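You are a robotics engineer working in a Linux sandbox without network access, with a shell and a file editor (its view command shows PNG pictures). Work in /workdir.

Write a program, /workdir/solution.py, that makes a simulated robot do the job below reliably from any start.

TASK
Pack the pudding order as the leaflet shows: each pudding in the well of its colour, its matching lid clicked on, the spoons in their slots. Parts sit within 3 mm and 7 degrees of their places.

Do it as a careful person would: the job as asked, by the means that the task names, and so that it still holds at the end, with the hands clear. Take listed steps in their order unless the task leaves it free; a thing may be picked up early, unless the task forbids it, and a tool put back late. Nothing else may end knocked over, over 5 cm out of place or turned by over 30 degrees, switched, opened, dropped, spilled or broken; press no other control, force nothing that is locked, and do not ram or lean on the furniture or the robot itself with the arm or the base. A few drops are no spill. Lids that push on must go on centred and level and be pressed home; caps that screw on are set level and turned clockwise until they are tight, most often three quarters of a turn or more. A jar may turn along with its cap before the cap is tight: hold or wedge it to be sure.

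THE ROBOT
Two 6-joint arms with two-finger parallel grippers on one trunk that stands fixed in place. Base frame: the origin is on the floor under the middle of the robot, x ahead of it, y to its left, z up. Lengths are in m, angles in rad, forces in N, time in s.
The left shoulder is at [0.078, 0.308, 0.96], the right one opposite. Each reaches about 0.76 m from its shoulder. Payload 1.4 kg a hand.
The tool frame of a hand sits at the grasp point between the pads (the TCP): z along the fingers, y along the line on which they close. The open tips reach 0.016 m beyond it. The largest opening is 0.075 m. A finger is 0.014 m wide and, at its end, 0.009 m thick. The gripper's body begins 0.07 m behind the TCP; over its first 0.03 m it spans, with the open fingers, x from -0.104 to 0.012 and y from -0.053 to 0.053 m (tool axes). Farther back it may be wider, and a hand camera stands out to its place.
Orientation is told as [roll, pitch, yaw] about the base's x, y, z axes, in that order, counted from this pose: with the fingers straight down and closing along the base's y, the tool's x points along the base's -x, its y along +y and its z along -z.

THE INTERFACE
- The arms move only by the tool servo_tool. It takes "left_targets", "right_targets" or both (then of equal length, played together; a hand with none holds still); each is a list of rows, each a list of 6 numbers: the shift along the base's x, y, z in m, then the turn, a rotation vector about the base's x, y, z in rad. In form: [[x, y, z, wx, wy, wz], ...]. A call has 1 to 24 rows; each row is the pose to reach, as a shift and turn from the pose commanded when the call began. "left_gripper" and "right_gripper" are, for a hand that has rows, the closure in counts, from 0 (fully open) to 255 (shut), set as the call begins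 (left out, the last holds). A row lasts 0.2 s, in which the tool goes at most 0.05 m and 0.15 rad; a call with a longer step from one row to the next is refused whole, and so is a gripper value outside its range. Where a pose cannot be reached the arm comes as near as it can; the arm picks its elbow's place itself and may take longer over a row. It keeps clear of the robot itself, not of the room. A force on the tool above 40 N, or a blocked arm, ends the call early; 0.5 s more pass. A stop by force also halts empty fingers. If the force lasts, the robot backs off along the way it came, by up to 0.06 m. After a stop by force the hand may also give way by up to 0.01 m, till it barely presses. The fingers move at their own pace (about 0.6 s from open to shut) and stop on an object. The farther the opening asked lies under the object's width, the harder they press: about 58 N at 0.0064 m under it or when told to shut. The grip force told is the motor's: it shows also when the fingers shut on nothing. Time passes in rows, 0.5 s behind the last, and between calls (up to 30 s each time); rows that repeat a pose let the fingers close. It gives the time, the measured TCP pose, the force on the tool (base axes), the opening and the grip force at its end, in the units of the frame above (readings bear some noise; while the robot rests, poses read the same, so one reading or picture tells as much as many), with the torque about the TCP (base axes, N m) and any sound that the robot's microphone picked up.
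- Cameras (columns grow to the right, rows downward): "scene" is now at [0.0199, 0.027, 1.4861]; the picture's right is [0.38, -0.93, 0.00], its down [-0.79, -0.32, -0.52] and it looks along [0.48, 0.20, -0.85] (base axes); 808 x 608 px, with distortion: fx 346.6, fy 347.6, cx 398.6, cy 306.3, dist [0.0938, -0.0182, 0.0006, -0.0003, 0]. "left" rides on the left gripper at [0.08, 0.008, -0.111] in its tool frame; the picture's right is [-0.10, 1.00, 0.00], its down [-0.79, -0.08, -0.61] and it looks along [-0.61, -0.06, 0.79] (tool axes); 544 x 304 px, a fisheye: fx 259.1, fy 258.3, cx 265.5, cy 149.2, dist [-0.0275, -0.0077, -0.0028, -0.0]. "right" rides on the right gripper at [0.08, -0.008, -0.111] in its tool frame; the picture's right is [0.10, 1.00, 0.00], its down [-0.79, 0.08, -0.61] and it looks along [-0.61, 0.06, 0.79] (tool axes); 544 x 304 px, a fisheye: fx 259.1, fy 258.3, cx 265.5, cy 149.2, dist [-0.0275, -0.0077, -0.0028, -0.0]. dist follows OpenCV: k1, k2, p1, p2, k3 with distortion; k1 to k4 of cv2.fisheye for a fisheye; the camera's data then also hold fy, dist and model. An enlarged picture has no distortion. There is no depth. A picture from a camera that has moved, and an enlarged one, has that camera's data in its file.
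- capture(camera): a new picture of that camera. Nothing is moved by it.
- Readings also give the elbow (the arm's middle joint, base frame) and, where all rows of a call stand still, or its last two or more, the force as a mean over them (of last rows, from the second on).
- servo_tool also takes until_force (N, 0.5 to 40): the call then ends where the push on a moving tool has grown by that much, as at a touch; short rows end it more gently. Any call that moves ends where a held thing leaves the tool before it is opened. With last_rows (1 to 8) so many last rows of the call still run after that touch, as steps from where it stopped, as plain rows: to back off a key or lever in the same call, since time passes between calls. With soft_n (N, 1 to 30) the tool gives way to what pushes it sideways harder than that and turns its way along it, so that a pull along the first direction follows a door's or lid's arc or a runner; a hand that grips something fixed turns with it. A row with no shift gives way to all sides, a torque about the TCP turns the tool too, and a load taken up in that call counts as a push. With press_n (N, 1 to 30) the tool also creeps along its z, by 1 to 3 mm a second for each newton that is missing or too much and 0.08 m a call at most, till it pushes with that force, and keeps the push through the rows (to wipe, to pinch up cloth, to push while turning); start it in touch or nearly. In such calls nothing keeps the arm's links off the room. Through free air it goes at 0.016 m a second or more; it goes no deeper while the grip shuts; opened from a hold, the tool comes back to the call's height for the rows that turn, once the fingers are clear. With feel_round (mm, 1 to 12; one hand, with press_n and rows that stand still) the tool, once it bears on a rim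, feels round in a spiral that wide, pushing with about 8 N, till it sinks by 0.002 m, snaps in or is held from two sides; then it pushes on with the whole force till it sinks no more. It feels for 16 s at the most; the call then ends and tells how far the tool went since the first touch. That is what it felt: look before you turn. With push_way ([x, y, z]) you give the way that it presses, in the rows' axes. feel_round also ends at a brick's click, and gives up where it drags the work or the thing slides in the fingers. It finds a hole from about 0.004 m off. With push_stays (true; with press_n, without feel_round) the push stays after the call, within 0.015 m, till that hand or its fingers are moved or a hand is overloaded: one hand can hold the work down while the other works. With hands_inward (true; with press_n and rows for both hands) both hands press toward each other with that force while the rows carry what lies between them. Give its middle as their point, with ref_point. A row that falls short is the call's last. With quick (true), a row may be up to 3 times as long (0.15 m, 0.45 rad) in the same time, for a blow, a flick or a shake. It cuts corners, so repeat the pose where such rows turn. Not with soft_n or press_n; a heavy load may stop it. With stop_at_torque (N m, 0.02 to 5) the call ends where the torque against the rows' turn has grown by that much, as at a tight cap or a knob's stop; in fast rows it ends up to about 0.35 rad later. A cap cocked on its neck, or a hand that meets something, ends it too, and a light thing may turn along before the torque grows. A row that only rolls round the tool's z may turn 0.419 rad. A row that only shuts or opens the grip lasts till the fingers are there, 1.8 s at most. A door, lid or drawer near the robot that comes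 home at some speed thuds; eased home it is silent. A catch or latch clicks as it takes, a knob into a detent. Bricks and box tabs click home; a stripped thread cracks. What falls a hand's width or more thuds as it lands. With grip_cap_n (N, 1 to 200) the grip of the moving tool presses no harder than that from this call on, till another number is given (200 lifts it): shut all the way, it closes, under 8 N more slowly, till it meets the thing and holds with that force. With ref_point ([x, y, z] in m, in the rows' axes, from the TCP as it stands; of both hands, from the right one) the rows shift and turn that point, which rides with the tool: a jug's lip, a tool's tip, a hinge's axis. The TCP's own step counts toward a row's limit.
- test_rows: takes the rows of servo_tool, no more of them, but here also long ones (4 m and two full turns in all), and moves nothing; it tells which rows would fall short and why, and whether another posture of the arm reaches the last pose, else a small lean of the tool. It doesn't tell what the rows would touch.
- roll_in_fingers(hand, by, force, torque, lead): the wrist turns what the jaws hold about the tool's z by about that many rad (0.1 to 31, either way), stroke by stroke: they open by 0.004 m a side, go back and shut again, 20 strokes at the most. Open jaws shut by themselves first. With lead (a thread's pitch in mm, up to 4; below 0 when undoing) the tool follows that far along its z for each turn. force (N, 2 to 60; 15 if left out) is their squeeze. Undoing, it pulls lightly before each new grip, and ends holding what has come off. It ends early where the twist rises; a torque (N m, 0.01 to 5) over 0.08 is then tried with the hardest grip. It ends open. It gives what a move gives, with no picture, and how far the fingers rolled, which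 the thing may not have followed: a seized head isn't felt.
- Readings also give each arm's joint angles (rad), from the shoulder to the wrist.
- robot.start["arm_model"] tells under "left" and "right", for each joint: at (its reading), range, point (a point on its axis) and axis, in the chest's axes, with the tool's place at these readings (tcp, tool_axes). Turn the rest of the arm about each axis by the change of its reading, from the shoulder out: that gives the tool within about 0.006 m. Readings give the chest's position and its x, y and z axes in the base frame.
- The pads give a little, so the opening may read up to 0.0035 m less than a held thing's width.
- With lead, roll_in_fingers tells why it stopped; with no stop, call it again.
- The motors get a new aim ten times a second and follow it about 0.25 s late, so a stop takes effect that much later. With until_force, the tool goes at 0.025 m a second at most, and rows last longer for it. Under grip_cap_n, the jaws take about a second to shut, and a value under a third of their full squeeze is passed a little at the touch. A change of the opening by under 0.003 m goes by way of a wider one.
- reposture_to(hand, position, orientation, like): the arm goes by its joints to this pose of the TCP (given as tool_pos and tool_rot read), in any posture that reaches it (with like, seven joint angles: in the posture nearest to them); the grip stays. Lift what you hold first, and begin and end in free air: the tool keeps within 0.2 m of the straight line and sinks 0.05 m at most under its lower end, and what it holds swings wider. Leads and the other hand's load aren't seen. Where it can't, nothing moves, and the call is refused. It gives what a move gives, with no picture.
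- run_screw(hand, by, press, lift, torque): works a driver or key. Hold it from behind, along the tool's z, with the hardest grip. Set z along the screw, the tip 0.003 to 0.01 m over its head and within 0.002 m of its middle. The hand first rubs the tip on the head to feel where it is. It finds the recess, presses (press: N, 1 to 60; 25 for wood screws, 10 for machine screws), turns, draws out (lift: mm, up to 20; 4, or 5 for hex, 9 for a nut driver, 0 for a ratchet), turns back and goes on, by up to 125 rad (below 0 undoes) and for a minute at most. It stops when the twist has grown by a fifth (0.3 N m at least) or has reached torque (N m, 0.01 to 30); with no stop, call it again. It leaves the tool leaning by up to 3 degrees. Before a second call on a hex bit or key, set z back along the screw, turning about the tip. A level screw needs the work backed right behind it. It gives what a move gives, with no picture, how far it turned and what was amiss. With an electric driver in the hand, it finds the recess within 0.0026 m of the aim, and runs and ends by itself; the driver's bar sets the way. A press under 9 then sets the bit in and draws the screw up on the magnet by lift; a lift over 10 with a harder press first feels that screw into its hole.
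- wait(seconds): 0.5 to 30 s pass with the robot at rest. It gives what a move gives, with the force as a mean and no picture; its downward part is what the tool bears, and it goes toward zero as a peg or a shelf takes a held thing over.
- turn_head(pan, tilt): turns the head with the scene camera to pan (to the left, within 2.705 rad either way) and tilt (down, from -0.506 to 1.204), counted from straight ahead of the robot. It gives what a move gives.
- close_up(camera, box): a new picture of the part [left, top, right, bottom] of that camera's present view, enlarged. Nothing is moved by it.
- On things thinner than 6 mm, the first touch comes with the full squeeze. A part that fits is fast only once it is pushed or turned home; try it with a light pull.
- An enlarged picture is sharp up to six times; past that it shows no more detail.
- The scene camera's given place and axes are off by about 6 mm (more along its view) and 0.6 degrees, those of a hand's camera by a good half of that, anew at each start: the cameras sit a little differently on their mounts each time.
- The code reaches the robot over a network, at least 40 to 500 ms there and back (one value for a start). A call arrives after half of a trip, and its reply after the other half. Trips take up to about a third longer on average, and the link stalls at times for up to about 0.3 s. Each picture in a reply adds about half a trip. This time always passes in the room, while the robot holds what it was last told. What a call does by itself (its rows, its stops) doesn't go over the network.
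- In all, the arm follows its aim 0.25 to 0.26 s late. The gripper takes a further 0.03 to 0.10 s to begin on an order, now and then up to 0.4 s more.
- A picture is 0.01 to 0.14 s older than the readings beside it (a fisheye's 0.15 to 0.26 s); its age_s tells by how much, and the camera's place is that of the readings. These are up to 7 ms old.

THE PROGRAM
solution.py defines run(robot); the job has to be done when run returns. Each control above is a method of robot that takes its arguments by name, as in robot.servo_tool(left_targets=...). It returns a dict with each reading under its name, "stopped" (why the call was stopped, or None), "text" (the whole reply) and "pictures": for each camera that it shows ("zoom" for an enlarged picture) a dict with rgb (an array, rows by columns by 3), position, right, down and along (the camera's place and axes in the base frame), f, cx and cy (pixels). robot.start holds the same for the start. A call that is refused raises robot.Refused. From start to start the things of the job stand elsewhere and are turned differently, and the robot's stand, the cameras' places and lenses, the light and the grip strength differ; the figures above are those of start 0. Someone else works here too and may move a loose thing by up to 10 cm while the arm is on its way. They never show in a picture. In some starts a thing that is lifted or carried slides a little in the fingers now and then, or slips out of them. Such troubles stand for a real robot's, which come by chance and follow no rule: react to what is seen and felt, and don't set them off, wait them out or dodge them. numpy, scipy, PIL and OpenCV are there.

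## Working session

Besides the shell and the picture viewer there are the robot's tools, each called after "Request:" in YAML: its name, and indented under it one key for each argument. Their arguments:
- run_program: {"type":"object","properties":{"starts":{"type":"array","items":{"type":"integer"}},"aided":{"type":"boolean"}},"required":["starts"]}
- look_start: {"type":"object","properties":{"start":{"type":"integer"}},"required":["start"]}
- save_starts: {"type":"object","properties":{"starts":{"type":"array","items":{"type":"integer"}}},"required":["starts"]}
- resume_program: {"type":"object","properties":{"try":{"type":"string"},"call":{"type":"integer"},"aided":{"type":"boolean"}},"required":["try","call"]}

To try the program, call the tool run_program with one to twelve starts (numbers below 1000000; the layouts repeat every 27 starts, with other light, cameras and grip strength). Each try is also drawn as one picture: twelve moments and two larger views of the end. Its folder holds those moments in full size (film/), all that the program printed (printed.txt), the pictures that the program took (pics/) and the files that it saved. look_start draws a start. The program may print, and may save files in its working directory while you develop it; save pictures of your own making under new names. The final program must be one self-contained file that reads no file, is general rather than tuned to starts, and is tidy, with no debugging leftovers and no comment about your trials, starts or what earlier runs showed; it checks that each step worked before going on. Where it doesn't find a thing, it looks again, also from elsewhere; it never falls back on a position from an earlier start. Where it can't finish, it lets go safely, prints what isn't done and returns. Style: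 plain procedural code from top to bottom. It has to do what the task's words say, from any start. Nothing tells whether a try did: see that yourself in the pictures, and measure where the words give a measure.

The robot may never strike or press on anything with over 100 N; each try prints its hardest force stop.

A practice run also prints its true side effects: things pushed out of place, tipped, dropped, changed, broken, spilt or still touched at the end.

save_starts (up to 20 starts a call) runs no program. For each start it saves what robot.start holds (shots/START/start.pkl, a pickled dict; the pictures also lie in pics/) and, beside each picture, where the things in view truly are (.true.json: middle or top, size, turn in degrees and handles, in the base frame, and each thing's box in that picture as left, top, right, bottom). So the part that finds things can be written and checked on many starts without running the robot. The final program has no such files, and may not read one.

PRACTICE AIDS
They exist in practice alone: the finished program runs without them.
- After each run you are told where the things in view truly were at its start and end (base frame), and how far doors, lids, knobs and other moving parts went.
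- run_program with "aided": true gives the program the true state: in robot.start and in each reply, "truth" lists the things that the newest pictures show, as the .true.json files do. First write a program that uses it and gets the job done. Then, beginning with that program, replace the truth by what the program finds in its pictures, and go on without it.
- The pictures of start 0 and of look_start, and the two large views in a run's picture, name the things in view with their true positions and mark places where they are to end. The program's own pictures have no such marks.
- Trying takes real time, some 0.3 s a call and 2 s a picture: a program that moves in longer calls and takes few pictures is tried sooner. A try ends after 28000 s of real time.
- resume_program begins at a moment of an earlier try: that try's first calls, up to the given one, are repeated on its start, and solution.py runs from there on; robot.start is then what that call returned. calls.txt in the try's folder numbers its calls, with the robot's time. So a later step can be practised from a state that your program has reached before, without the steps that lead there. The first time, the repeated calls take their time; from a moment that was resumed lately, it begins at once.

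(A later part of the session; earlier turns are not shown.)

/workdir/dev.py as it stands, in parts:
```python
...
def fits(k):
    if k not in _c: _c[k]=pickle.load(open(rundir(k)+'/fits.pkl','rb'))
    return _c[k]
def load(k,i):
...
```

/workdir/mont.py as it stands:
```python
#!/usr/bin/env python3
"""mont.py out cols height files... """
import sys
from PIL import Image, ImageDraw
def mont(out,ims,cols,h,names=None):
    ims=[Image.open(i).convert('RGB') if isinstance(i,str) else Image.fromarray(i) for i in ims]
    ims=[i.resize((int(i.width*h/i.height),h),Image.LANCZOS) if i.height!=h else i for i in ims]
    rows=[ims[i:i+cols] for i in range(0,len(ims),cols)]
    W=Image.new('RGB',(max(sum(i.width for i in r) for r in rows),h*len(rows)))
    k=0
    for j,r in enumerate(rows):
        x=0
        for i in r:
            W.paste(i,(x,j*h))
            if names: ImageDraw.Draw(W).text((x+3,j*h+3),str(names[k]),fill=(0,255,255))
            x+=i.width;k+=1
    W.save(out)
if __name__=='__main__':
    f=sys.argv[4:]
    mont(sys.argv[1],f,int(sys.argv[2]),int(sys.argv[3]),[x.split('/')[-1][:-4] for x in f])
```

```bash
cd /workdir && cat src/50_plan.py src/60_move.py
```

```text
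# ---------------------------------------------------------------- reach and clearance

def strain(world, arm, tools):
    """0 for poses well within the arm's range, rising to 1 at its limits and above 1 beyond them."""
    posture = arm_posture(arm, reading_for(world, arm, tools))
    slack = np.minimum(posture["joints"] - JOINT_LOW, JOINT_HIGH - posture["joints"]).min(1)
    return np.maximum(0, np.maximum(1 - (posture["spare"] + 0.002) / 0.03, 1 - slack / 0.2))


def hand_spheres(opening):
    """The hand as spheres in the tool frame: x, y, z, radius, and 1 for those that may skim the board."""
    plate = [(-0.005, 0.016), (-0.013, 0.008), (-0.021, 0), (-0.029, -0.008), (-0.037, -0.016), (-0.045, -0.025),
             (-0.056, -0.033), (-0.067, -0.04), (-0.085, -0.046), (-0.104, -0.052), (-0.008, -0.002),
             (-0.014, -0.017), (-0.027, -0.032)] + [(0.006, z) for z in (0.016, 0.004, -0.01, -0.025, -0.04, -0.056)]
    spheres = [(x, side * (opening / 2 + thickness), z, 0, z > -0.012)
               for x, z in plate for side in (1, -1) for thickness in (0, max(0.009, 0.007 - 0.36 * z))]
    spheres += [(x, y, -0.076, 0.015, 0) for x in (-0.09, -0.06, -0.03, -0.003) for y in (-0.04, 0, 0.04)]
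    spheres += [(-0.044, 0, z, radius, 0) for z, radius in ((-0.115, 0.034), (-0.16, 0.036), (-0.21, 0.05))]
    spheres += [(x, 0, -0.111, 0.012, 0) for x in (0.025, 0.05)] + [(0.078, y, -0.111, 0.016, 0) for y in (0.008, -0.008)]
    return np.array(spheres)


def part_spheres(kind, grip):
    if kind == "spoon":
        spheres = [(0, 0, z, 0.005, 0) for z in np.arange(0.005, 0.07, 0.012)] + [(0, 0, 0.081, 0.012, 0)]
    else:
        rings = [(0.016, 0.007), (0.019, 0.03), (0.021, 0.054)] if kind == "cup" else [(0.024, 0.007)]
        spheres = [(x, y, z, 0.007, 0) for radius, z in rings for x, y in outline(radius, count=12)]
    spheres = np.array(spheres)
    return np.c_[placed(grip, spheres[:, :3]), spheres[:, 3:]]


def clearance(poses, tools, spheres, without=()):
    """For each tool pose, the least gap between these spheres and the room, counted up to 0.05."""
    points = tools[:, None, :3, 3] + spheres[:, :3] @ tools[:, :3, :3].transpose(0, 2, 1)
    height = points[..., 2] - BOARD_Z
    gaps = np.where((spheres[:, 4] > 0) & (height > 0), 0.05, height)
    if BOARD in poses:
        gaps = np.minimum(gaps, LEAFLET_X + 0.3 * height - seen_from(poses[BOARD], points)[..., 0])
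    for name in named(poses, "deck", *CARRIER, "stand", *PARTS):
        near = length(points - middle(poses, name)) < {"deck": np.inf, "plate": 0.2}.get(name[0], 0.11)
        if name not in without and near.any():
            gaps[near] = np.minimum(gaps[near], distance_to(name[0], seen_from(poses[name], points[near])))
    return np.minimum((gaps - spheres[:, 3]).min(1), 0.05)


# ---------------------------------------------------------------- grasps
# A station is how one arm, with one grasp, works at a site.

PICK_MARGIN, PUT_MARGIN = 0.011, 0.006
REGRASP_COST = 6


@functools.cache
def grasps(kind):
    """Ways to hold a part: the tool's pose in the part's frame, the width held, and a cost."""
    choices = []

    def add(point, yaw, degrees, width, cost):
        choices.append({"tool": pose_of(point, tool_axes(yaw, np.radians(degrees))), "width": width, "cost": cost})

    if kind == "cup":
        for degrees in (-30, -15, 0, 12, 22, 32, 42, 50, 58, 65):
            add([0, 0, 0.048 + 0.004 * (degrees > 45)], 0, degrees, 0.053, (abs(degrees - 15) / 30) ** 2)
        for short, degrees in itertools.product((0.007, 0.013, 0.018, 0.022, 0.026), (60, 65, 69, 72)):
            width = 2 * np.sqrt(0.0265 ** 2 - max(0, short - 0.016) ** 2)
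            add([-short, 0, 0.054 + 0.016 * np.cos(np.radians(degrees))], 0, degrees, width, 2 + 0.01 * (1000 * short) ** 2)
    if kind == "lid":
        for degrees in (-25, -18, -10, 0, 10, 18, 25, 32, 40, 50):
            corner = tool_axes(0, np.radians(degrees)) @ [0.006 if degrees >= 0 else -0.005, 0, 0.016]
            ahead = np.copysign(0.0055 * (1 - abs(degrees) / 50), degrees)
            add(np.array([-ahead, 0, 0.003]) - corner, 0, degrees, 0.06, (abs(degrees - 10) / 25) ** 2)
    if kind == "spoon":
        for degrees in (-20, -10, 0, 10, 20, 30, 40, 50, 58, 65, 71, 77):
            short = 0.007 + 0.005 * (degrees > 70)
            point = np.array([0, 0, 0.079]) - tool_axes(np.pi / 2, np.radians(degrees)) @ [-0.001, 0, short]
            add(point, np.pi / 2, degrees, 0.003, (abs(degrees - 10) / 35) ** 2)
        for degrees, skew in [*itertools.product((45, 60, 70), (0, -0.15, 0.15)), *itertools.product([78], np.linspace(-0.4, 0.4, 9))]:
            add([0, 0, 0.08] - tool_axes(skew, np.radians(degrees)) @ UP * 0.009, skew, degrees, 0.022, 7 + 30 * skew ** 2)
    return choices


def opening_for(grasp, margin):
    return min(FULL_OPENING, grasp["width"] + 2 * margin)


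def depth_in(holder):
    """How far a part must rise to come free of its holder."""
    return {"stand": 0.028, "slot": 0.028, "well": 0.024, "cup": 0.007}[holder[0]] if holder else 0.0


def stations(world, poses, name, site, margin):
    """The best station at a site for each arm and grasp, among the turns that the part's symmetry allows."""
    kind, found = name[0], []
    without = [name, site["holder"], ("well", name[1]) if site["holder"] else None]
    for arm in ARMS:
        if kind == "spoon":
            spins = [0, np.pi]
        else:
            outward = (site["pose"][:3, 3] - ARM_BASE[arm]) @ site["pose"][:3, :3]
            spins = np.arctan2(outward[1], outward[0]) + np.radians(np.arange(-180, 180, 15))
        frames = np.array([site["pose"] @ spin(angle) for angle in spins])
        for grasp in grasps(kind):
            spheres = hand_spheres(opening_for(grasp, margin))

            def rate(tools, shifts):
                tried = np.concatenate([shifted(tools, shift) for shift in shifts])
                load = strain(world, arm, tried).reshape(len(shifts), -1).max(0)
                gap = np.zeros(len(tools))
                if (load < 1).any():
                    gaps = clearance(poses, tried[np.tile(load < 1, len(shifts))], spheres, without)
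                    gap[load < 1] = gaps.reshape(len(shifts), -1).min(0)
                return np.where(gap > 0.001, 5 * load ** 3 + 8 * np.maximum(0, 1 - gap / 0.016) ** 2, np.inf)

            tools = frames @ grasp["tool"]
            joints = arm_posture(arm, tools)["joints"]
            costs = rate(tools, [0 * UP, (depth_in(site["holder"]) + 0.012) * UP])
            costs += 0.15 * joints[:, 5] ** 2 + 0.5 * joints[:, 4] ** 2
            best = {"cost": np.inf}
            for number in np.argsort(costs)[:4]:
                if costs[number] < best["cost"]:
                    back = -tools[number, :3, 2]
                    ways = np.array([UP, unit(UP + back), back])
                    extra = 0.5 * rate(tools[[number] * 3], [0.02 * ways, 0.045 * ways]) + (0, 0.05, 0.1)
                    if costs[number] + extra.min() < best["cost"]:
                        best = {"cost": costs[number] + extra.min(), "arm": arm, "grasp": grasp, "site": site,
                                "turn": spin(spins[number]), "way": ways[extra.argmin()]}
            best["cost"] += 0.5 * world["failed"].count((name, arm, id(grasp)))
            found.append(best)
    return found


def best_transfer(name, picks, puts):
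    """The cheapest arm and grasp that serve at both sites."""
    costs = [pick["cost"] + put["cost"] + grasp["cost"] for pick, put, grasp in zip(picks, puts, grasps(name[0]) * 2)]
    number = int(np.argmin(costs))
    return {"cost": costs[number], "name": name, "pick": picks[number], "put": puts[number]}


def site_of(world, name):
    return {"pose": world["poses"][name], "holder": world["holder"][name]}


def next_spoon(world, spoons, slots):
    """The spoon and slot that come first in the cheapest order of filling these slots."""
    def scene(waiting, filled):
        poses = {name: pose for name, pose in world["poses"].items() if name not in spoons or name in waiting}
        return {**poses, **{("spoon", slot): site_in(poses, slot)["pose"] for slot in filled}}

    @functools.cache
    def picks(spoon, waiting):
        return stations(world, scene(waiting, ()), spoon, site_of(world, spoon), PICK_MARGIN)

    @functools.cache
    def puts(slot, filled):
        return stations(world, scene((), filled), ("spoon", None), site_in(world["poses"], slot), PUT_MARGIN)

    @functools.cache
    def cheapest(waiting, free):
        options = [(0.0, None, None)] * (not waiting or not free)
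        for spoon, slot in itertools.product(waiting, free):
            beside = tuple(other for other in waiting if length(middle(world["poses"], other) - middle(world["poses"], spoon)) < 0.2)
            first = best_transfer(spoon, picks(spoon, beside), puts(slot, tuple(other for other in slots if other not in free)))
            rest = cheapest(tuple(other for other in waiting if other != spoon), tuple(other for other in free if other != slot))
            options.append((min(first["cost"], 100 + len(waiting)) + rest[0], spoon, slot))
        return min(options, key=lambda option: option[0])

    return cheapest(tuple(spoons), tuple(slots))[1:]


def spare_sites(world, name):
    """Places to set a part down on the way: empty stands for a spoon, else the roomiest spots on the board."""
    poses = world["poses"]
    if name[0] == "spoon":
        return [site_in(poses, stand) for stand in named(poses, "stand") if stand not in world["holder"].values()]
    xs, ys = (np.arange(low + 0.045, high - 0.045, 0.01) for low, high in (BOARD_X, BOARD_Y))
    spots = placed(poses[BOARD], [(x, y, 0.005) for x in xs for y in ys])
    room = np.min([distance_to(other[0], seen_from(poses[other], spots))
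                   for other in named(poses, "deck", "plate", "stand", *PARTS)], 0)
    sites = []
    while room.max() > 0.045 and len(sites) < 10:
        sites.append(site_on_board(spots[room.argmax()]))
        room[length(spots - spots[room.argmax()]) < 0.07] = 0
    return sites


def plan_transfer(world, name, holder):
    """The next transfer that brings a part to this holder. It may only take the part to a spare site from which
    another grasp or the other arm does better, or take a loose part out of the way."""
    poses = world["poses"]

    def picks(part, scene):
        return stations(world, scene, part, site_of(world, part), PICK_MARGIN)

    def picking_cost(scene):
        return min(pick["cost"] + grasp["cost"] for pick, grasp in zip(picks(name, scene), grasps(name[0]) * 2))

    own, puts = picks(name, poses), stations(world, poses, name, site_in(poses, holder), PUT_MARGIN)
    best = best_transfer(name, own, puts)
    for site in spare_sites(world, name) if best["cost"] > REGRASP_COST else ():
        there = stations(world, poses, name, site, PICK_MARGIN)
        first = best_transfer(name, own, there)
        first["cost"] += REGRASP_COST + best_transfer(name, there, puts)["cost"]
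        best = min(best, first, key=lambda plan: plan["cost"])
    for other in named(poses, "cup", "lid") if best["cost"] > REGRASP_COST else ():
        if other == name or world["holder"][other] or length(middle(poses, other) - middle(poses, name)) > 0.25:
            continue
        bar = picking_cost(poses) - REGRASP_COST
        if picking_cost({key: pose for key, pose in poses.items() if key != other}) < bar:
            aside, options = picks(other, poses), []
            for site in spare_sites(world, other):
                first = best_transfer(other, aside, stations(world, poses, other, site, PICK_MARGIN))
                options.append({**first, "cost": first["cost"] + picking_cost({**poses, other: site["pose"]})})
            return min((plan for plan in options if plan["cost"] < bar), key=lambda plan: plan["cost"], default=best)
    return best
# ---------------------------------------------------------------- moving

def servo(robot, world, arm, rows, opening=None, **options):
    hand = world[arm]
    if opening is not None:
        options[arm + "_gripper"] = int(round(255 * (1 - opening / FULL_OPENING)))
    reply = robot.servo_tool(**{arm + "_targets": np.asarray(rows).tolist()}, **options)
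    take_readings(world, reply)
    if "snap" in (reply.get("heard") or ""):
        world["snapped"].add(hand["holds"])
    if reply["stopped"]:
        raise Setback(f"the {arm} arm was stopped: {reply['stopped']}")
    if hand["holds"] and hand["opening"] < 0.5 * hand["held width"] - 0.0003:
        raise Setback("it has slipped in the fingers")


def between(arm, start, end, shares):
    """Tool poses on a straight line. The yaw goes round the way that the wrist allows, and apart from the tilt."""
    def yaw(tool):
        outward = tool[:3, 3] - ARM_BASE[arm]
        azimuth = np.arctan2(outward[1], outward[0])
        return azimuth + wrapped(heading(tool) - azimuth)

    shares, swing = np.asarray(shares)[:, None], yaw(end) - yaw(start)
    twist = twist_between(start, nudged(end, np.r_[0, 0, 0, -swing * UP]))
    tools = nudged(np.tile(start, (len(shares), 1, 1)), shares * twist)
    return nudged(tools, shares * np.r_[0, 0, 0, swing * UP])


def path_through(world, arm, corners, speed):
    """Poses, a row apart, on straight lines through these corners. The path slows down at each corner and
    bends toward the shoulder where the arm would be stretched."""
    path = [world["poses"]["hand", arm]]
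    for corner in corners:
        dense = between(arm, path[-1], corner, np.linspace(0, 1, 9))
        steps = np.array([twist_between(*pair) for pair in zip(dense, dense[1:])])
        count = int(np.ceil(max(length(steps[:, :3]).sum() / (0.2 * speed), length(steps[:, 3:]).sum() / 0.14) * 1.25))
        ramp = np.minimum(np.arange(1, count + 2), np.arange(count + 1, 0, -1)).clip(max=max(1, count / 5))
        path += [path[-1]] * (len(path) > 1) + list(between(arm, path[-1], corner, np.cumsum(ramp) / ramp.sum()))
    path = np.array(path)
    spare = arm_posture(arm, reading_for(world, arm, path))["spare"]
    from_ends = np.maximum(0, length(path[:, None, :3, 3] - path[[0, -1], :3, 3]) - 0.03)
    missing = (np.maximum(spare[[0, -1]], -0.001) + 0.3 * from_ends).min(1).clip(max=0.015) - spare
    path[1:] = shifted(path, 1.1 * np.maximum(0, missing)[:, None] * unit((ARM_BASE[arm] - path[:, :3, 3]) * (1, 1, 0)))[1:]
    return path


def glide(robot, world, arm, corners, opening=None, speed=0.22):
    """Go through these poses. Tells whether the arm kept up."""
    readings = reading_for(world, arm, path_through(world, arm, corners, speed))
    for first in range(0, len(readings) - 1, 21):
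        rows = [twist_between(readings[first], row) for row in readings[first + 1:first + 22]]
        servo(robot, world, arm, rows, None if first else opening)
        behind = twist_between(world[arm]["reading"], readings[first + len(rows)])
        if length(behind[:3]) > 0.03 or length(behind[3:]) > 0.15:
            return False
    return True


def route(world, arm, goal, opening):
    """Corners of a way to a pose: up, across as low as is safe, and down."""
    poses, hand = world["poses"], world[arm]
    start, spheres = poses["hand", arm], hand_spheres(opening)
    if hand["holds"]:
        spheres = np.vstack([spheres, part_spheres(hand["holds"][0], hand["grip"])])
    best = (np.inf, [goal])
    for level in np.arange(min(start[2, 3], goal[2, 3]), BOARD_Z + 0.28, 0.012):
        if level < best[0]:
            corners = [shifted(end, UP * (level - end[2, 3])) for end in (start, goal) if level > end[2, 3] + 0.005] + [goal]
            path = path_through(world, arm, corners, 0.07)
            gaps = clearance(poses, path, spheres, [hand["holds"]])
            aside = length(path[:, None, :2, 3] - path[[0, -1], :2, 3])
            wanted = np.where(path[:, 2, 3] > level - 0.006, 0.024, (gaps[[0, -1]] + 0.3 * aside).min(1).clip(max=0.024))
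            cost = level + 20 * max(0, (wanted - gaps).max()) + 0.2 * max(0, strain(world, arm, path).max() - 0.9)
            best = min(best, (cost, corners), key=lambda option: option[0])
    return best[1]


def travel(robot, world, arm, goal, opening=None):
    for _ in range(3):
        if glide(robot, world, arm, route(world, arm, goal, max(world[arm]["opening"], opening or 0)), opening):
            return
    raise Setback(f"the {arm} arm does not get there")


def park(robot, world, arm):
    """Fold the arm away to its side, out of the other's way and of the scene camera's sight."""
    azimuth = np.radians(75) * np.sign(ARM_BASE[arm][1])
    spot = pose_of(ARM_BASE[arm] + turn(UP * azimuth) @ [0.195, 0, 0.03], tool_axes(azimuth, 0.07))
    if length(world["poses"]["hand", arm][:3, 3] - spot[:3, 3]) > 0.05:
        travel(robot, world, arm, spot)


def home_in(robot, world, arm, goal, within, point=(0, 0, 0)):
    """Correct the soft arm until a point of the tool frame is that near its place for the goal pose."""
    for rounds_left in range(5, -1, -1):
        tool = world["poses"]["hand", arm]
        off, twist = placed(goal, point) - placed(tool, point), twist_between(tool, goal)
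        if not rounds_left or (length(off / within) < 1 and length(twist[3:]) < 0.025):
            return off
        twist[3:] *= 0.6
        twist[:3] = 0.8 * off - np.cross(twist[3:], tool[:3, :3] @ point)
        twist /= max(1, length(twist[:3]) / 0.01, length(twist[3:]) / 0.1)
        servo(robot, world, arm, [twist, twist])


def push_down(robot, world, arm, distance, sideways=(0, 0)):
    """Aim that far down, slowly. Gives how far the tool stays behind its aim, which is what it presses with."""
    before, count = world[arm]["reading"][2, 3], int(np.ceil(abs(distance) / 0.006))
    servo(robot, world, arm, np.outer(np.arange(1, count + 1) / count, [*sideways, -distance, 0, 0, 0]))
    return distance - (before - world[arm]["reading"][2, 3])
```

```bash
cd /workdir && cat src/70_job.py; cat dbg.py; cat tsurvey.py; cat build.sh
```

```text
# ---------------------------------------------------------------- picking and placing

def corners_of(pose, kind):
    half = 0.012 if kind == "spoon" else 0.03
    return placed(pose, [(x, y, z) for x in (-half, half) for y in (-half, half) for z in (0, HEIGHT[kind])])


def release(robot, world, station):
    """Open the fingers a little and draw the hand back."""
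    arm = station["arm"]
    world[arm]["holds"] = None
    servo(robot, world, arm, [np.zeros(6)], opening_for(station["grasp"], PUT_MARGIN), grip_cap_n=200)
    glide(robot, world, arm, [shifted(world["poses"]["hand", arm], station["way"] * 0.05)], speed=0.1)


def pick(robot, world, name, station):
    """Check the part from close by, move in and close the fingers on it."""
    arm, grasp, hand, poses = station["arm"], station["grasp"], world[station["arm"]], world["poses"]
    planned, standoff = poses[name], 0.06 if name[0] == "lid" else 0.045

    def tool(distance):
        return shifted(poses[name] @ station["turn"] @ grasp["tool"], station["way"] * distance)

    if not hand["calibrated"]:
        travel(robot, world, arm, shifted(tool(standoff), UP * 0.04), FULL_OPENING)
        calibrate_mount(robot, world, arm)
        look(robot, world, arm, corners_of(planned, name[0]), name)
    travel(robot, world, arm, tool(standoff), opening_for(grasp, PICK_MARGIN))
    for _ in range(3):
        if name not in look(robot, world, arm, corners_of(poses[name], name[0]), name):
            forget(world, name)
            raise Setback("it is not where it was seen")
        if length(poses[name][:3, 3] - planned[:3, 3]) > 0.012:
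            raise Setback("it has been moved")
        off = twist_between(poses["hand", arm], tool(standoff))
        if length(np.cross(off[:3], station["way"])) < 0.01 and length(off[3:]) < 0.04:
            break
        glide(robot, world, arm, [tool(standoff)])

    # A stretched arm moves by fits and starts, so it goes in a few corrected steps.
    steps = (0.035, 0.024, 0.012) if strain(world, arm, tool(0)[None])[0] > 0.4 else ()
    glide(robot, world, arm, [tool(0.035)] + [tool(0.002)] * (not steps), speed=0.08)
    for distance in steps:
        home_in(robot, world, arm, tool(distance), 0.004)
    if length(home_in(robot, world, arm, tool(0), 0.0025) / (0.005, 0.005, 0.007)) > 1:
        raise Setback("the fingers do not get to it")
    grip = inverse(poses["hand", arm]) @ poses[name] @ station["turn"]
    servo(robot, world, arm, [np.zeros(6)], 0.0, grip_cap_n=GRIP_FORCE[name[0]])
    if hand["opening"] < EMPTY_OPENING or abs(hand["opening"] - grasp["width"]) > 0.006:
        raise Setback("the fingers did not close on it")
    grip[1, 3] -= placed(grip, grasp["tool"][:3, 3])[1]
    hand.update({"holds": name, "grip": grip, "held width": hand["opening"]})
    world["holder"][name] = ("hand", arm)
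    world["snapped"].discard(name)


def lift(robot, world, station):
    """Draw the held part straight up from its site, in corrected steps as long as it could jam."""
    arm, poses, site = station["arm"], world["poses"], station["site"]
    name, depth = world[arm]["holds"], depth_in(site["holder"])
    start, resting = poses["hand", arm], site["pose"][2, 3]
    for _ in range(8):
        height = poses[name][2, 3] - resting
        if height > depth + 0.008:
            return
        goal = height + 0.02 if height < depth - 0.015 else depth + 0.022
        goal += poses["hand", arm][2, 3] - height - start[2, 3]
        glide(robot, world, arm, [shifted(start, UP * goal)], speed=0.08)
    raise Setback("it does not come free")


def press_home(robot, world, arm, name, seat):
    """Lower the held part onto its seat, press lightly and ease off again. Tells whether it got there."""
    must_snap = name[0] == "lid" and seat[2, 3] > BOARD_Z + LID_SEAT
    limit, pressing = 0.04 if must_snap else 0.025, 0.0
    for _ in range(6):
        off = seat[:3, 3] - world["poses"][name][:3, 3]
        arrived = name in world["snapped"] if must_snap else off[2] > -0.003 and pressing > 0.004
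        if arrived or pressing > limit - 0.004:
            break
        pressing += push_down(robot, world, arm, np.clip(0.01 - off[2], 0.006, limit - pressing), 0.7 * off[:2].clip(-0.002, 0.002))
    if pressing > 0.004:
        push_down(robot, world, arm, -pressing)
    return name in world["snapped"] if must_snap else seat[2, 3] - world["poses"][name][2, 3] > -0.007


def put(robot, world, name, station):
    """Carry the held part over a site, line it up by sight, press it in and let go."""
    arm, hand, poses, holder = station["arm"], world[station["arm"]], world["poses"], station["site"]["holder"]
    mouth, within = depth_in(holder), {"spoon": 0.0012, "cup": 0.002, "lid": 0.001}[name[0]] if holder else 0.005

    def seat(height=0.0):
        return shifted((site_in(poses, holder) if holder else station["site"])["pose"] @ station["turn"], UP * height)

    def tool(height):
        return seat(height) @ inverse(hand["grip"])

    travel(robot, world, arm, tool(mouth + 0.022))
    for attempt in range(5):
        points = np.vstack([corners_of(poses[name], name[0]), ball(seat()[:3, 3], 0.04), ball(seat(-0.03)[:3, 3], 0.04)])
        seen = look(robot, world, arm, points, holder)
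        off = twist_between(poses[name], seat(mouth + 0.022))
        if name in seen and (not holder or holder in seen) and length(off[:2]) < 0.012 and length(off[3:]) < 0.06:
            glide(robot, world, arm, [tool(mouth + 0.008)], speed=0.06)
            home_in(robot, world, arm, tool(mouth + 0.005), (within, within, 0.006), hand["grip"][:3, 3])
            if press_home(robot, world, arm, name, seat()):
                poses[name], world["holder"][name] = seat(), holder
                return release(robot, world, station)
            lift(robot, world, {**station, "site": {"pose": seat(0.008), "holder": holder}})
        else:
            glide(robot, world, arm, [tool(mouth + 0.022 + 0.015 * (name not in seen) * (attempt % 2 == 0))], speed=0.1)
    raise Setback("it does not go into its place" if name in seen else "it is not seen in the hand")


def still_held(robot, world, arm):
    """Whether the hand still has its part. The pads may close all the way on a spoon, so that takes a look."""
    hand, name = world[arm], world[arm]["holds"]
    if name:
        take_readings(world, robot.wait(seconds=1))
        hand["held width"] = hand["opening"]
        if hand["opening"] < EMPTY_OPENING and name not in look(robot, world, arm, corners_of(world["poses"][name], name[0])):
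            hand["holds"] = None
            forget(world, name)
    return bool(hand["holds"])


def set_down(robot, world, arm):
    """Lower the held part until it rests on whatever is below."""
    name, pressing = world[arm]["holds"], 0.0
    while pressing < 0.018 and world["poses"][name][2, 3] > BOARD_Z - 0.02:
        pressing += push_down(robot, world, arm, 0.012)
    push_down(robot, world, arm, -pressing)


def carry(robot, world, name, source, target):
    """Bring the held part to its target. If it will not go in, it is taken back to where it came from."""
    for station in (target, target, source):
        try:
            lift(robot, world, source)
            put(robot, world, name, station)
        except Setback:
            if not still_held(robot, world, source["arm"]):
                raise
        else:
            if station is target:
                return
            raise Setback("it does not go into its place")
    set_down(robot, world, source["arm"])
    raise Setback("it goes neither into its place nor back")


def transfer(robot, world, plan):
    """Move a part as planned. Whatever happens, the hand ends up empty."""
    name, arm = plan["name"], plan["pick"]["arm"]
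    try:
        pick(robot, world, name, plan["pick"])
        carry(robot, world, name, plan["pick"], plan["put"])
    except (Setback, robot.Refused):
        world["failed"].append((name, arm, id(plan["pick"]["grasp"])))
        if world[arm]["holds"]:
            forget(world, name)
        release(robot, world, plan["pick"])
        raise


# ---------------------------------------------------------------- the job

MOST_FAILURES = 5


def search_by_hand(robot, world, wanted):
    """Look over the board with the hands' cameras for parts that the scene camera does not show."""
    poses = world["poses"]
    for y, x in itertools.product((-0.22, 0.22, 0.0), (-0.08, 0.055, 0.19)):
        if all(name in poses for name in wanted):
            return
        place = placed(poses[BOARD], (x, y, 0))
        arm, other = sorted(ARMS, key=lambda side: length(place - ARM_BASE[side]))
        outward, tilts = unit((place - ARM_BASE[arm]) * (1, 1, 0)), np.arange(-0.3, 0.8, 0.1)
        tools = np.array([pose_of(place + 0.17 * UP - (0.17 * np.tan(tilt + 0.38) - 0.035) * outward,
                                  tool_axes(np.arctan2(outward[1], outward[0]), tilt)) for tilt in tilts])
        usable = (strain(world, arm, tools) < 0.5) & (clearance(poses, tools, hand_spheres(FULL_OPENING)) > 0.025)
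        if usable.any():
            park(robot, world, other)
            travel(robot, world, arm, tools[usable][0], FULL_OPENING)
            look(robot, world, arm, ball(place, 0.14))
            view = take_view(robot, world, arm, ball(place, 0.17))
            for name in sorted(set(wanted) - set(poses), key=lambda part: part[0]):
                seek(world, [view], name)


def note_done(world, seen):
    """Count those of these parts as done that sit in their places as they should."""
    poses = world["poses"]
    for name in named(seen, *PARTS):
        holder = world["holder"].get(name)
        if holder == ("cup", name[1]) and name in world["snapped"]:
            world["done"].add(name)
        elif holder and (holder[0] == "slot" or holder == ("well", name[1])):
            off = middle(poses, name) - middle({name: site_in(poses, holder)["pose"]}, name)
            if length(off) < 0.003 and lean(poses[name]) < np.radians(6):
                world["done"].add(name)


def take_stock(robot, world, failures):
    """Clear the view and find all parts. Gives those that can be packed next, in the leaflet's order."""
    def clear_view():
        for arm in ARMS:
            park(robot, world, arm)

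    clear_view()
    note_done(world, survey(robot, world))
    missing = [name for name in ORDER if name not in world["poses"] and failures[name] < MOST_FAILURES]
    if missing:
        search_by_hand(robot, world, missing)
        failures.update(name for name in missing if name not in world["poses"])
        clear_view()
    return [name for name in ORDER if name not in world["done"] and failures[name] < MOST_FAILURES
            and (name[0] != "lid" or ("cup", name[1]) in world["done"])]


def next_step(world, waiting):
    """The part to pack next, and its holder. The spoons are alike, so any of them may go into any slot."""
    name = waiting[0]
    spoons = [spoon for spoon in named(waiting, "spoon") if spoon in world["poses"]]
    if not spoons:
        return name, (HOME[name[0]], name[1])
    for spoon in spoons:
        if world["holder"][spoon] in named(world["poses"], "slot"):
            return spoon, world["holder"][spoon]
    return next_spoon(world, spoons, [slot for slot in named(world["poses"], "slot") if slot not in world["holder"].values()])


def pack(robot, world, name, holder):
    """Make the next move toward putting a part into its holder, and check the result."""
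    if name not in world["poses"]:
        raise Setback("it is not found")
    plan = plan_transfer(world, name, holder)
    if plan["cost"] == np.inf:
        raise Setback("it is out of reach")
    transfer(robot, world, plan)
    if plan["put"]["site"]["holder"] == holder:
        note_done(world, look(robot, world, plan["put"]["arm"], corners_of(world["poses"][name], name[0]), name))
        if name not in world["done"]:
            raise Setback("it is not seen to sit right")


def run(robot):
    world, failures = new_world(robot.start), collections.Counter()
    for _ in range(60):
        name = ("the", "survey")
        try:
            waiting = take_stock(robot, world, failures)
            if not waiting:
                break
            name, holder = next_step(world, waiting)
            pack(robot, world, name, holder)
        except (Setback, robot.Refused) as setback:
            print(*name, "-", setback)
            failures[name] += 1
            if failures["the", "survey"] >= MOST_FAILURES:
                break
    left = [f"{kind} {label}" for kind, label in ORDER if (kind, label) not in world["done"]]
    print("Not packed: " + ", ".join(left) if left else "The order is packed.")


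# ================= DEV ONLY =================
import pickle, time, traceback, copy
LOG=open('say.txt','w'); FITS=[]; ST={'t':0,'pic':0,'world':None,'calls':0,'real':time.time()}
def say(*a): print(f"[{ST['calls']} {ST['t']:.0f}]",*a,file=LOG,flush=True)
def mm(v): return np.round(np.asarray(v)*1000,1).tolist()
def dg(v): return np.round(np.degrees(v),1).tolist()
def nm(n): return f"{n[0]}:{n[1]}" if n else None
class Spy:
    def __init__(s,r): s.r=r; s.start=r.start; s.Refused=r.Refused
    def __getattr__(s,k):
        def call(**kw):
            ST['calls']+=1
            rep=getattr(s.r,k)(**kw)
            ST['t']=rep.get('time',ST['t'])
            if k=='close_up': ST['pic']+=1
            if 'truth' in rep and k=='close_up': ST['truth']=rep['truth']
            if k=='wait': say('  wait',mm(rep['left_gripper_width']),mm(rep['right_gripper_width']),rep.get('heard'))
            if k=='servo_tool':
                a='left' if 'left_targets' in kw else 'right'; rows=np.array(kw[a+'_targets']); h=ST['world'][a]
                got=twist_between(h['reading'],read_pose(rep,a))
                ex={x:y for x,y in rep.items() if x not in s.start and 'mean' not in x and 'allow' not in x and x not in('truth',)}
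                say('  servo',a[0],len(rows),'cmd',mm(rows[-1,:3]),dg(rows[-1,3:]),'miss',mm(got[:3]-rows[-1,:3]),dg(got[3:]-rows[-1,3:]),'F',rep[a+'_wrist_force'],'w',mm(rep[a+'_gripper_width']),rep[a+'_finger_force'],{x:y for x,y in kw.items() if 'targets' not in x} or '',rep['stopped'] or '',ex or '')
            return rep
        return call
def wrap(name):
    def deco(f):
        old=globals()[name]; globals()[name]=lambda *a,**k: f(old,*a,**k)
    return deco
@wrap('new_world')
def _(old,*a): ST['world']=old(*a); return ST['world']
@wrap('close_up')
def _(old,*a): v=old(*a); v['id']=ST['pic']; return v
@wrap('fit')
def _(old,poses,views,names,movers,sweeps=()):
    sv=lambda v:{k:x for k,x in v.items() if k!='image'}
    rec=dict(holder=dict(ST['world']['holder']),call=ST['calls'],poses=dict(poses),views=[sv(v) for v in views],names=list(names),movers=copy.deepcopy(movers),sweeps=[(v['id'],list(g),s) for v,g,s in sweeps])
    out=old(poses,views,names,movers,sweeps); rec.update(out=out[0],support=out[1],truth=ST.get('truth'),reading={a:ST['world'][a]['reading'] for a in ARMS}); FITS.append(rec); ST['fit']=rec; ST['movers']=movers
    return out
def sup(rec,least=15): return ' '.join(f"{c[0]}/{n[0][:2]}{str(n[1])[:3]}={v[1]/v[0]:.2f}" for (c,n),v in rec['support'].items() if v[0]>least and (n[0] in PARTS or n[0]=='finger'))
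@wrap('look')
def _(old,robot,world,arm,points,target=None,**k):
    held=world[arm]['holds']; g=world[arm]['grip']; out=old(robot,world,arm,points,target,**k); r=ST['fit']; H=('hand',arm)
    d=twist_between(r['poses'][H],r['out'][H]); b=twist_between(world[arm]['reading'],world['poses'][H]); s=''
    if target in r['poses']: e=twist_between(r['poses'][target],r['out'][target]); s+=f" target {mm(e[:3])} {dg(e[3:])}"
    if held: e=twist_between(g,inverse(r['out'][H])@r['out'][held]); s+=f" inhand {mm(e[:3])} {dg(e[3:])}"
    fx=named(r['names'],*CARRIER,'stand')
    say('LOOK',f'fit{len(FITS)-1}',arm[0],nm(target),'ok' if out else 'FAIL','hand',mm(d[:3]),dg(d[3:]),'bias',mm(b[:3]),dg(b[3:]),s,'fix',[round(float(backing(r['support'],v['camera'][1],fx)),2) for v in r['views']],sup(r))
    return out
@wrap('calibrate_mount')
def _(old,robot,world,arm): old(robot,world,arm); say('MOUNT',f'fit{len(FITS)-1}',arm,world[arm]['calibrated'],mm(world[arm]['mount'][:3,3]-world[arm]['given mount'][:3,3]),sup(ST['fit']))
@wrap('survey')
def _(old,robot,world):
    n=len(FITS); before=dict(world['poses']); out=old(robot,world); P=world['poses']; k=[i for i in range(n,len(FITS)) if len(FITS[i]['views'])==2][-1]; r=FITS[k]
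    say('SURVEY',f'fit{k}','fits',len(FITS)-n,'carrier',round(backing(r['support'],'scene',named(P,'well','slot')),2),mm(twist_between(r['poses'][PLATE],P[PLATE])[:2]),sup(r),'unconfirmed',[nm(x) for x in ORDER if x not in out],'new',{nm(x):(mm(P[x][:2,3]),nm(world['holder'][x])) for x in out if x in P and x[0]!='stand' and (x not in before or length(P[x][:3,3]-before[x][:3,3])>0.005)})
    pickle.dump(FITS,open('fits.pkl','wb')); return out
@wrap('seek')
def _(old,world,views,name):
    n=len(FITS); old(world,views,name); sh=sorted([(round(float(backing(r['support'],views[0]['camera'][1],[name])),2),n+i) for i,r in enumerate(FITS[n:])],reverse=True)
    say('  seek',nm(name),views[0]['camera'][1],len(sh),sh[:4],name in world['poses'])
@wrap('forget')
def _(old,world,name): say('FORGET',nm(name)); old(world,name)
@wrap('search_by_hand')
def _(old,robot,world,wanted): say('HANDSEARCH',wanted); old(robot,world,wanted)
def st(s): return (s['arm'][0],round(np.degrees(np.arccos(-s['grasp']['tool'][2,2]))),s['grasp']['width'],'spin',dg(heading(s['site']['pose']@s['turn']@s['grasp']['tool'])),'cost',round(s['cost'],1),nm(s['site']['holder']))
@wrap('pick')
def _(old,robot,world,name,s): say('PICK',nm(name),*st(s),mm(world['poses'][name][:3,3]),'real',round(time.time()-ST['real'])); return old(robot,world,name,s)
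@wrap('put')
def _(old,robot,world,name,s): say('PUT',nm(name),*st(s)); return old(robot,world,name,s)
@wrap('home_in')
def _(old,*a,**k): c=ST['calls']; o=old(*a,**k); say(' homed',mm(o),'in',ST['calls']-c); return o
@wrap('pack')
def _(old,robot,world,name,holder):
    try: old(robot,world,name,holder)
    finally:
        P=world['poses']; h=world['holder'].get(name); pickle.dump(FITS,open('fits.pkl','wb'))
        if h and h[0]!='hand': say(' SEAT',nm(name),nm(h),mm(middle(P,name)-middle({name:site_in(P,h)['pose']},name)),dg(lean(P[name])),name in world['done'])
_init=Setback.__init__
def _say(s,*a): say('RAISE',*a); Exception.__init__(s,*a)
Setback.__init__=_say
def guarded(old,robot):
    try: old(Spy(robot))
    except Exception: say(traceback.format_exc()); print(traceback.format_exc()[-200:])
    finally:
        say('END real',round(time.time()-ST['real']),'cpu',round(time.process_time())); pickle.dump(FITS,open('fits.pkl','wb')); pickle.dump(ST['world'],open('world.pkl','wb'))
wrap('run')(guarded)
from dev import *
import dev
from reach import truth_things
class Fake:
    pass
def test(run):
    F=fits(run); k=[i for i,r in enumerate(F) if len(r['views'])==2 and all(v['camera'][1]=='scene' for v in r['views'])][0]
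    r=load(run,k); s=int(rundir(run).split('start')[1]); T=truth_things(json.load(open(f'shots/{s if s<40 else s%27}/pics/000_scene.true.json'))['things'])
    w=new_world(pickle.load(open(f'shots/{s%27}/start.pkl','rb'))); P=w['poses']
    P.update({n:p for n,p in r['out'].items() if n[0] in CARRIER or n==('camera','scene')}); P.update(board_poses(P[PLATE]))
    t=time.time(); log=[]
    ofit=dev.fit
    def spy(*a,**k):
        o=ofit(*a,**k); log.append(round(float(backing(o[1],'scene',a[2])),2)); return o
    dev.fit=spy
    for n in sorted(ORDER,key=lambda p:p[0]):
        log.clear(); seek(w,r['views'],n); ref=T.get(w['holder'].get(n) or n)
        print(f"{n[0][:2]}{str(n[1])[:3]}",len(log),sorted(log)[::-1][:4],None if n not in P or ref is None else np.round((inverse(P[PLATE])@P[n]-inverse(T[PLATE])@ref)[:2,3]*1000).tolist(),end='; ')
    dev.fit=ofit
    print('\n==',run,round(time.time()-t))
for run in sys.argv[1:]: test(run)
#!/bin/bash
# build.sh [final]
if [ "$1" = final ]; then cat src/*.py > solution.py; else cat src/*.py dbg.py $1 > solution.py; fi
python3 -m py_compile solution.py && wc -l solution.py
```

```bash
cd /workdir && cat dev.py show.py; ls runs; ls runs/013_start41 runs/013_start41/pics | head -40
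```

```text
"""offline helpers"""
import glob, pickle, json, sys, time
import numpy as np, cv2
from mont import mont
exec(compile(''.join(open(f).read() for f in sorted(glob.glob('src/*.py'))),'all','exec'))
def as_view(p,cam):
    return {"camera":("camera",cam),"given":camera_pose(p),"f":p["f"],"centre":np.array([p["cx"],p["cy"]]),"image":cv2.GaussianBlur(p["rgb"].astype(np.float32)+8,(0,0),0.8),"rgb":p["rgb"]}
def undist(p,cam,f,size,aim=(0,0)):
    c=np.array(size)/2-f*np.array(aim); x,y=np.meshgrid((np.arange(size[0])-c[0])/f,(np.arange(size[1])-c[1])/f); r=np.hypot(x,y)+1e-9
    b=np.arctan(r) if p['model']=='fisheye' else r; b=b*(1+p['dist'][0]*b*b+p['dist'][1]*b**4)
    im=cv2.remap(p['rgb'],(p['cx']+p['f']*x/r*b).astype('f4'),(p['cy']+p['fy']*y/r*b).astype('f4'),cv2.INTER_CUBIC)
    return as_view({**p,'rgb':im,'f':f,'cx':c[0],'cy':c[1]},cam)
def overlay(poses,view,names,k=2):
    im=cv2.resize(view['rgb'] if 'rgb' in view else np.clip(view['image']-8,0,255).astype('u1'),None,fx=k,fy=k,interpolation=cv2.INTER_CUBIC)
    for n in names:
        for m in nearby_edges(poses,view,n,0.001):
            good=((np.abs(m['offsets'])<1.2)&(m['merits']>0)).any(1)
            for u,g in zip(m['pixels'],good): cv2.circle(im,tuple(np.round((u+.5)*k-.5).astype(int).tolist()),2 if k>=2 else 1,(0,255,255) if g else (255,0,0),-1)
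    return im
def read_pose(r,a): return pose_of(r[a+'_tool_pos'],Rotation.from_euler('xyz',r[a+'_tool_rot']).as_matrix()@POINTING_DOWN)
import os
def rundir(k):
    k=str(k)
    if k.startswith('runs'): return k
    q=k.split('.'); return sorted(glob.glob(f'runs/{int(q[0]):03d}_'+(f'start{q[1]}' if len(q)>1 else '*')))[0]
_c={}
def fits(k):
    if k not in _c: _c[k]=pickle.load(open(rundir(k)+'/fits.pkl','rb'))
    return _c[k]
def load(k,i):
    r=dict(fits(k)[i]); Z=sorted(glob.glob(rundir(k)+'/pics/*_zoom.png'),key=lambda f:int(os.path.basename(f).split('_')[0])); V=[]
    for v in r['views']:
        rgb=cv2.imread(Z[v['id']-1])[...,::-1].copy(); V.append({**v,'rgb':rgb,'image':cv2.GaussianBlur(rgb.astype(np.float32)+8,(0,0),0.8)})
    r['views']=V
    def nrm(p):
        u,_,vt=np.linalg.svd(p[:3,:3]); return pose_of(p[:3,3],u@vt if np.abs(p[:3,:3]@p[:3,:3].T-np.eye(3)).max()<0.3 else spin(heading(p))[:3,:3])
    r['poses']={k:nrm(p) for k,p in r['poses'].items()}; r['out']={k:nrm(p) for k,p in r['out'].items()}
    r['movers']=[{**m,'frame':nrm(m['frame'])} for m in r['movers']]
    return r
import copy
def refit(r):
    by={v['id']:v for v in r['views']}
    return fit(r['poses'],r['views'],r['names'],copy.deepcopy(r['movers']),[(by[i],g,s) for i,g,s in r['sweeps']])
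def crop(im,P,v,c,rad,k=2):
    u=project(P,v,np.array([c]))[0]*k; s=int(k*v['f']*rad/seen_from(P[v['camera']],np.array(c))[2])
    return cv2.getRectSubPix(im,(2*s,2*s),(float(u[0]),float(u[1])))
"""show.py run fit[:kind:label]... [raw] [re] [h=..] [c=..] [r=..]"""
from dev import *
a=sys.argv[2:]; o={x.split('=')[0]:float(x.split('=')[1]) for x in a if '=' in x}; ims=[];nms=[]
for x in a:
    if not x[0].isdigit(): continue
    q=x.split(':'); r=load(sys.argv[1],int(q[0])); P=refit(r)[0] if 're' in a else r['out']
    for v in r['views']:
        L=[overlay(P,v,r['names'])]
        if 'raw' in a: L.append(overlay(P,v,[]))
        if 'only' in a: L=[overlay(P,v,[])]
        for im in L:
            if len(q)>1: im=crop(im,P,v,middle(P,(q[1],int(q[2]) if q[2].isdigit() else q[2])),o.get('r',0.06))
            ims.append(im); nms.append(x)
mont('tmp/a.png',ims,int(o.get('c',3)),int(o.get('h',500)),nms)
003_start2
004_start2
005_start2
006_start0
007_start14
008_start0
009_start0
009_start7
010_start0
011_start31
011_start36
012_start14
013_start39
013_start41
014_start39
014_start41
runs/013_start41:
calls.txt
film
film.png
fits.pkl
pics
printed.txt
say.txt
solution.py
world.pkl

runs/013_start41/pics:
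000_left.json
000_left.png
000_right.json
000_right.png
000_scene.json
000_scene.png
004_zoom.json
004_zoom.png
005_zoom.json
005_zoom.png
006_zoom.json
006_zoom.png
007_zoom.json
007_zoom.png
010_zoom.json
010_zoom.png
011_zoom.json
011_zoom.png
012_zoom.json
012_zoom.png
015_zoom.json
015_zoom.png
016_zoom.json
016_zoom.png
025_zoom.json
025_zoom.png
026_zoom.json
026_zoom.png
```

```bash
cd /workdir && export OMP_NUM_THREADS=1 OPENBLAS_NUM_THREADS=1 && cat > tmp/sv.py <<'E'
import sys; sys.path.insert(0,'.')
from dev import *
ims=[];nms=[]
for run in sys.argv[1:]:
    F=fits(run); k=[i for i,r in enumerate(F) if len(r['views'])==2 and all(v['camera'][1]=='scene' for v in r['views'])][0]
    r=load(run,k)
    for v in r['views']: ims.append(v['rgb']); nms.append(run)
mont('tmp/a.png',ims,4,420,nms)
E
python3 tmp/sv.py 13.41 11.31 11.36 10
```

```text
(no output)
```

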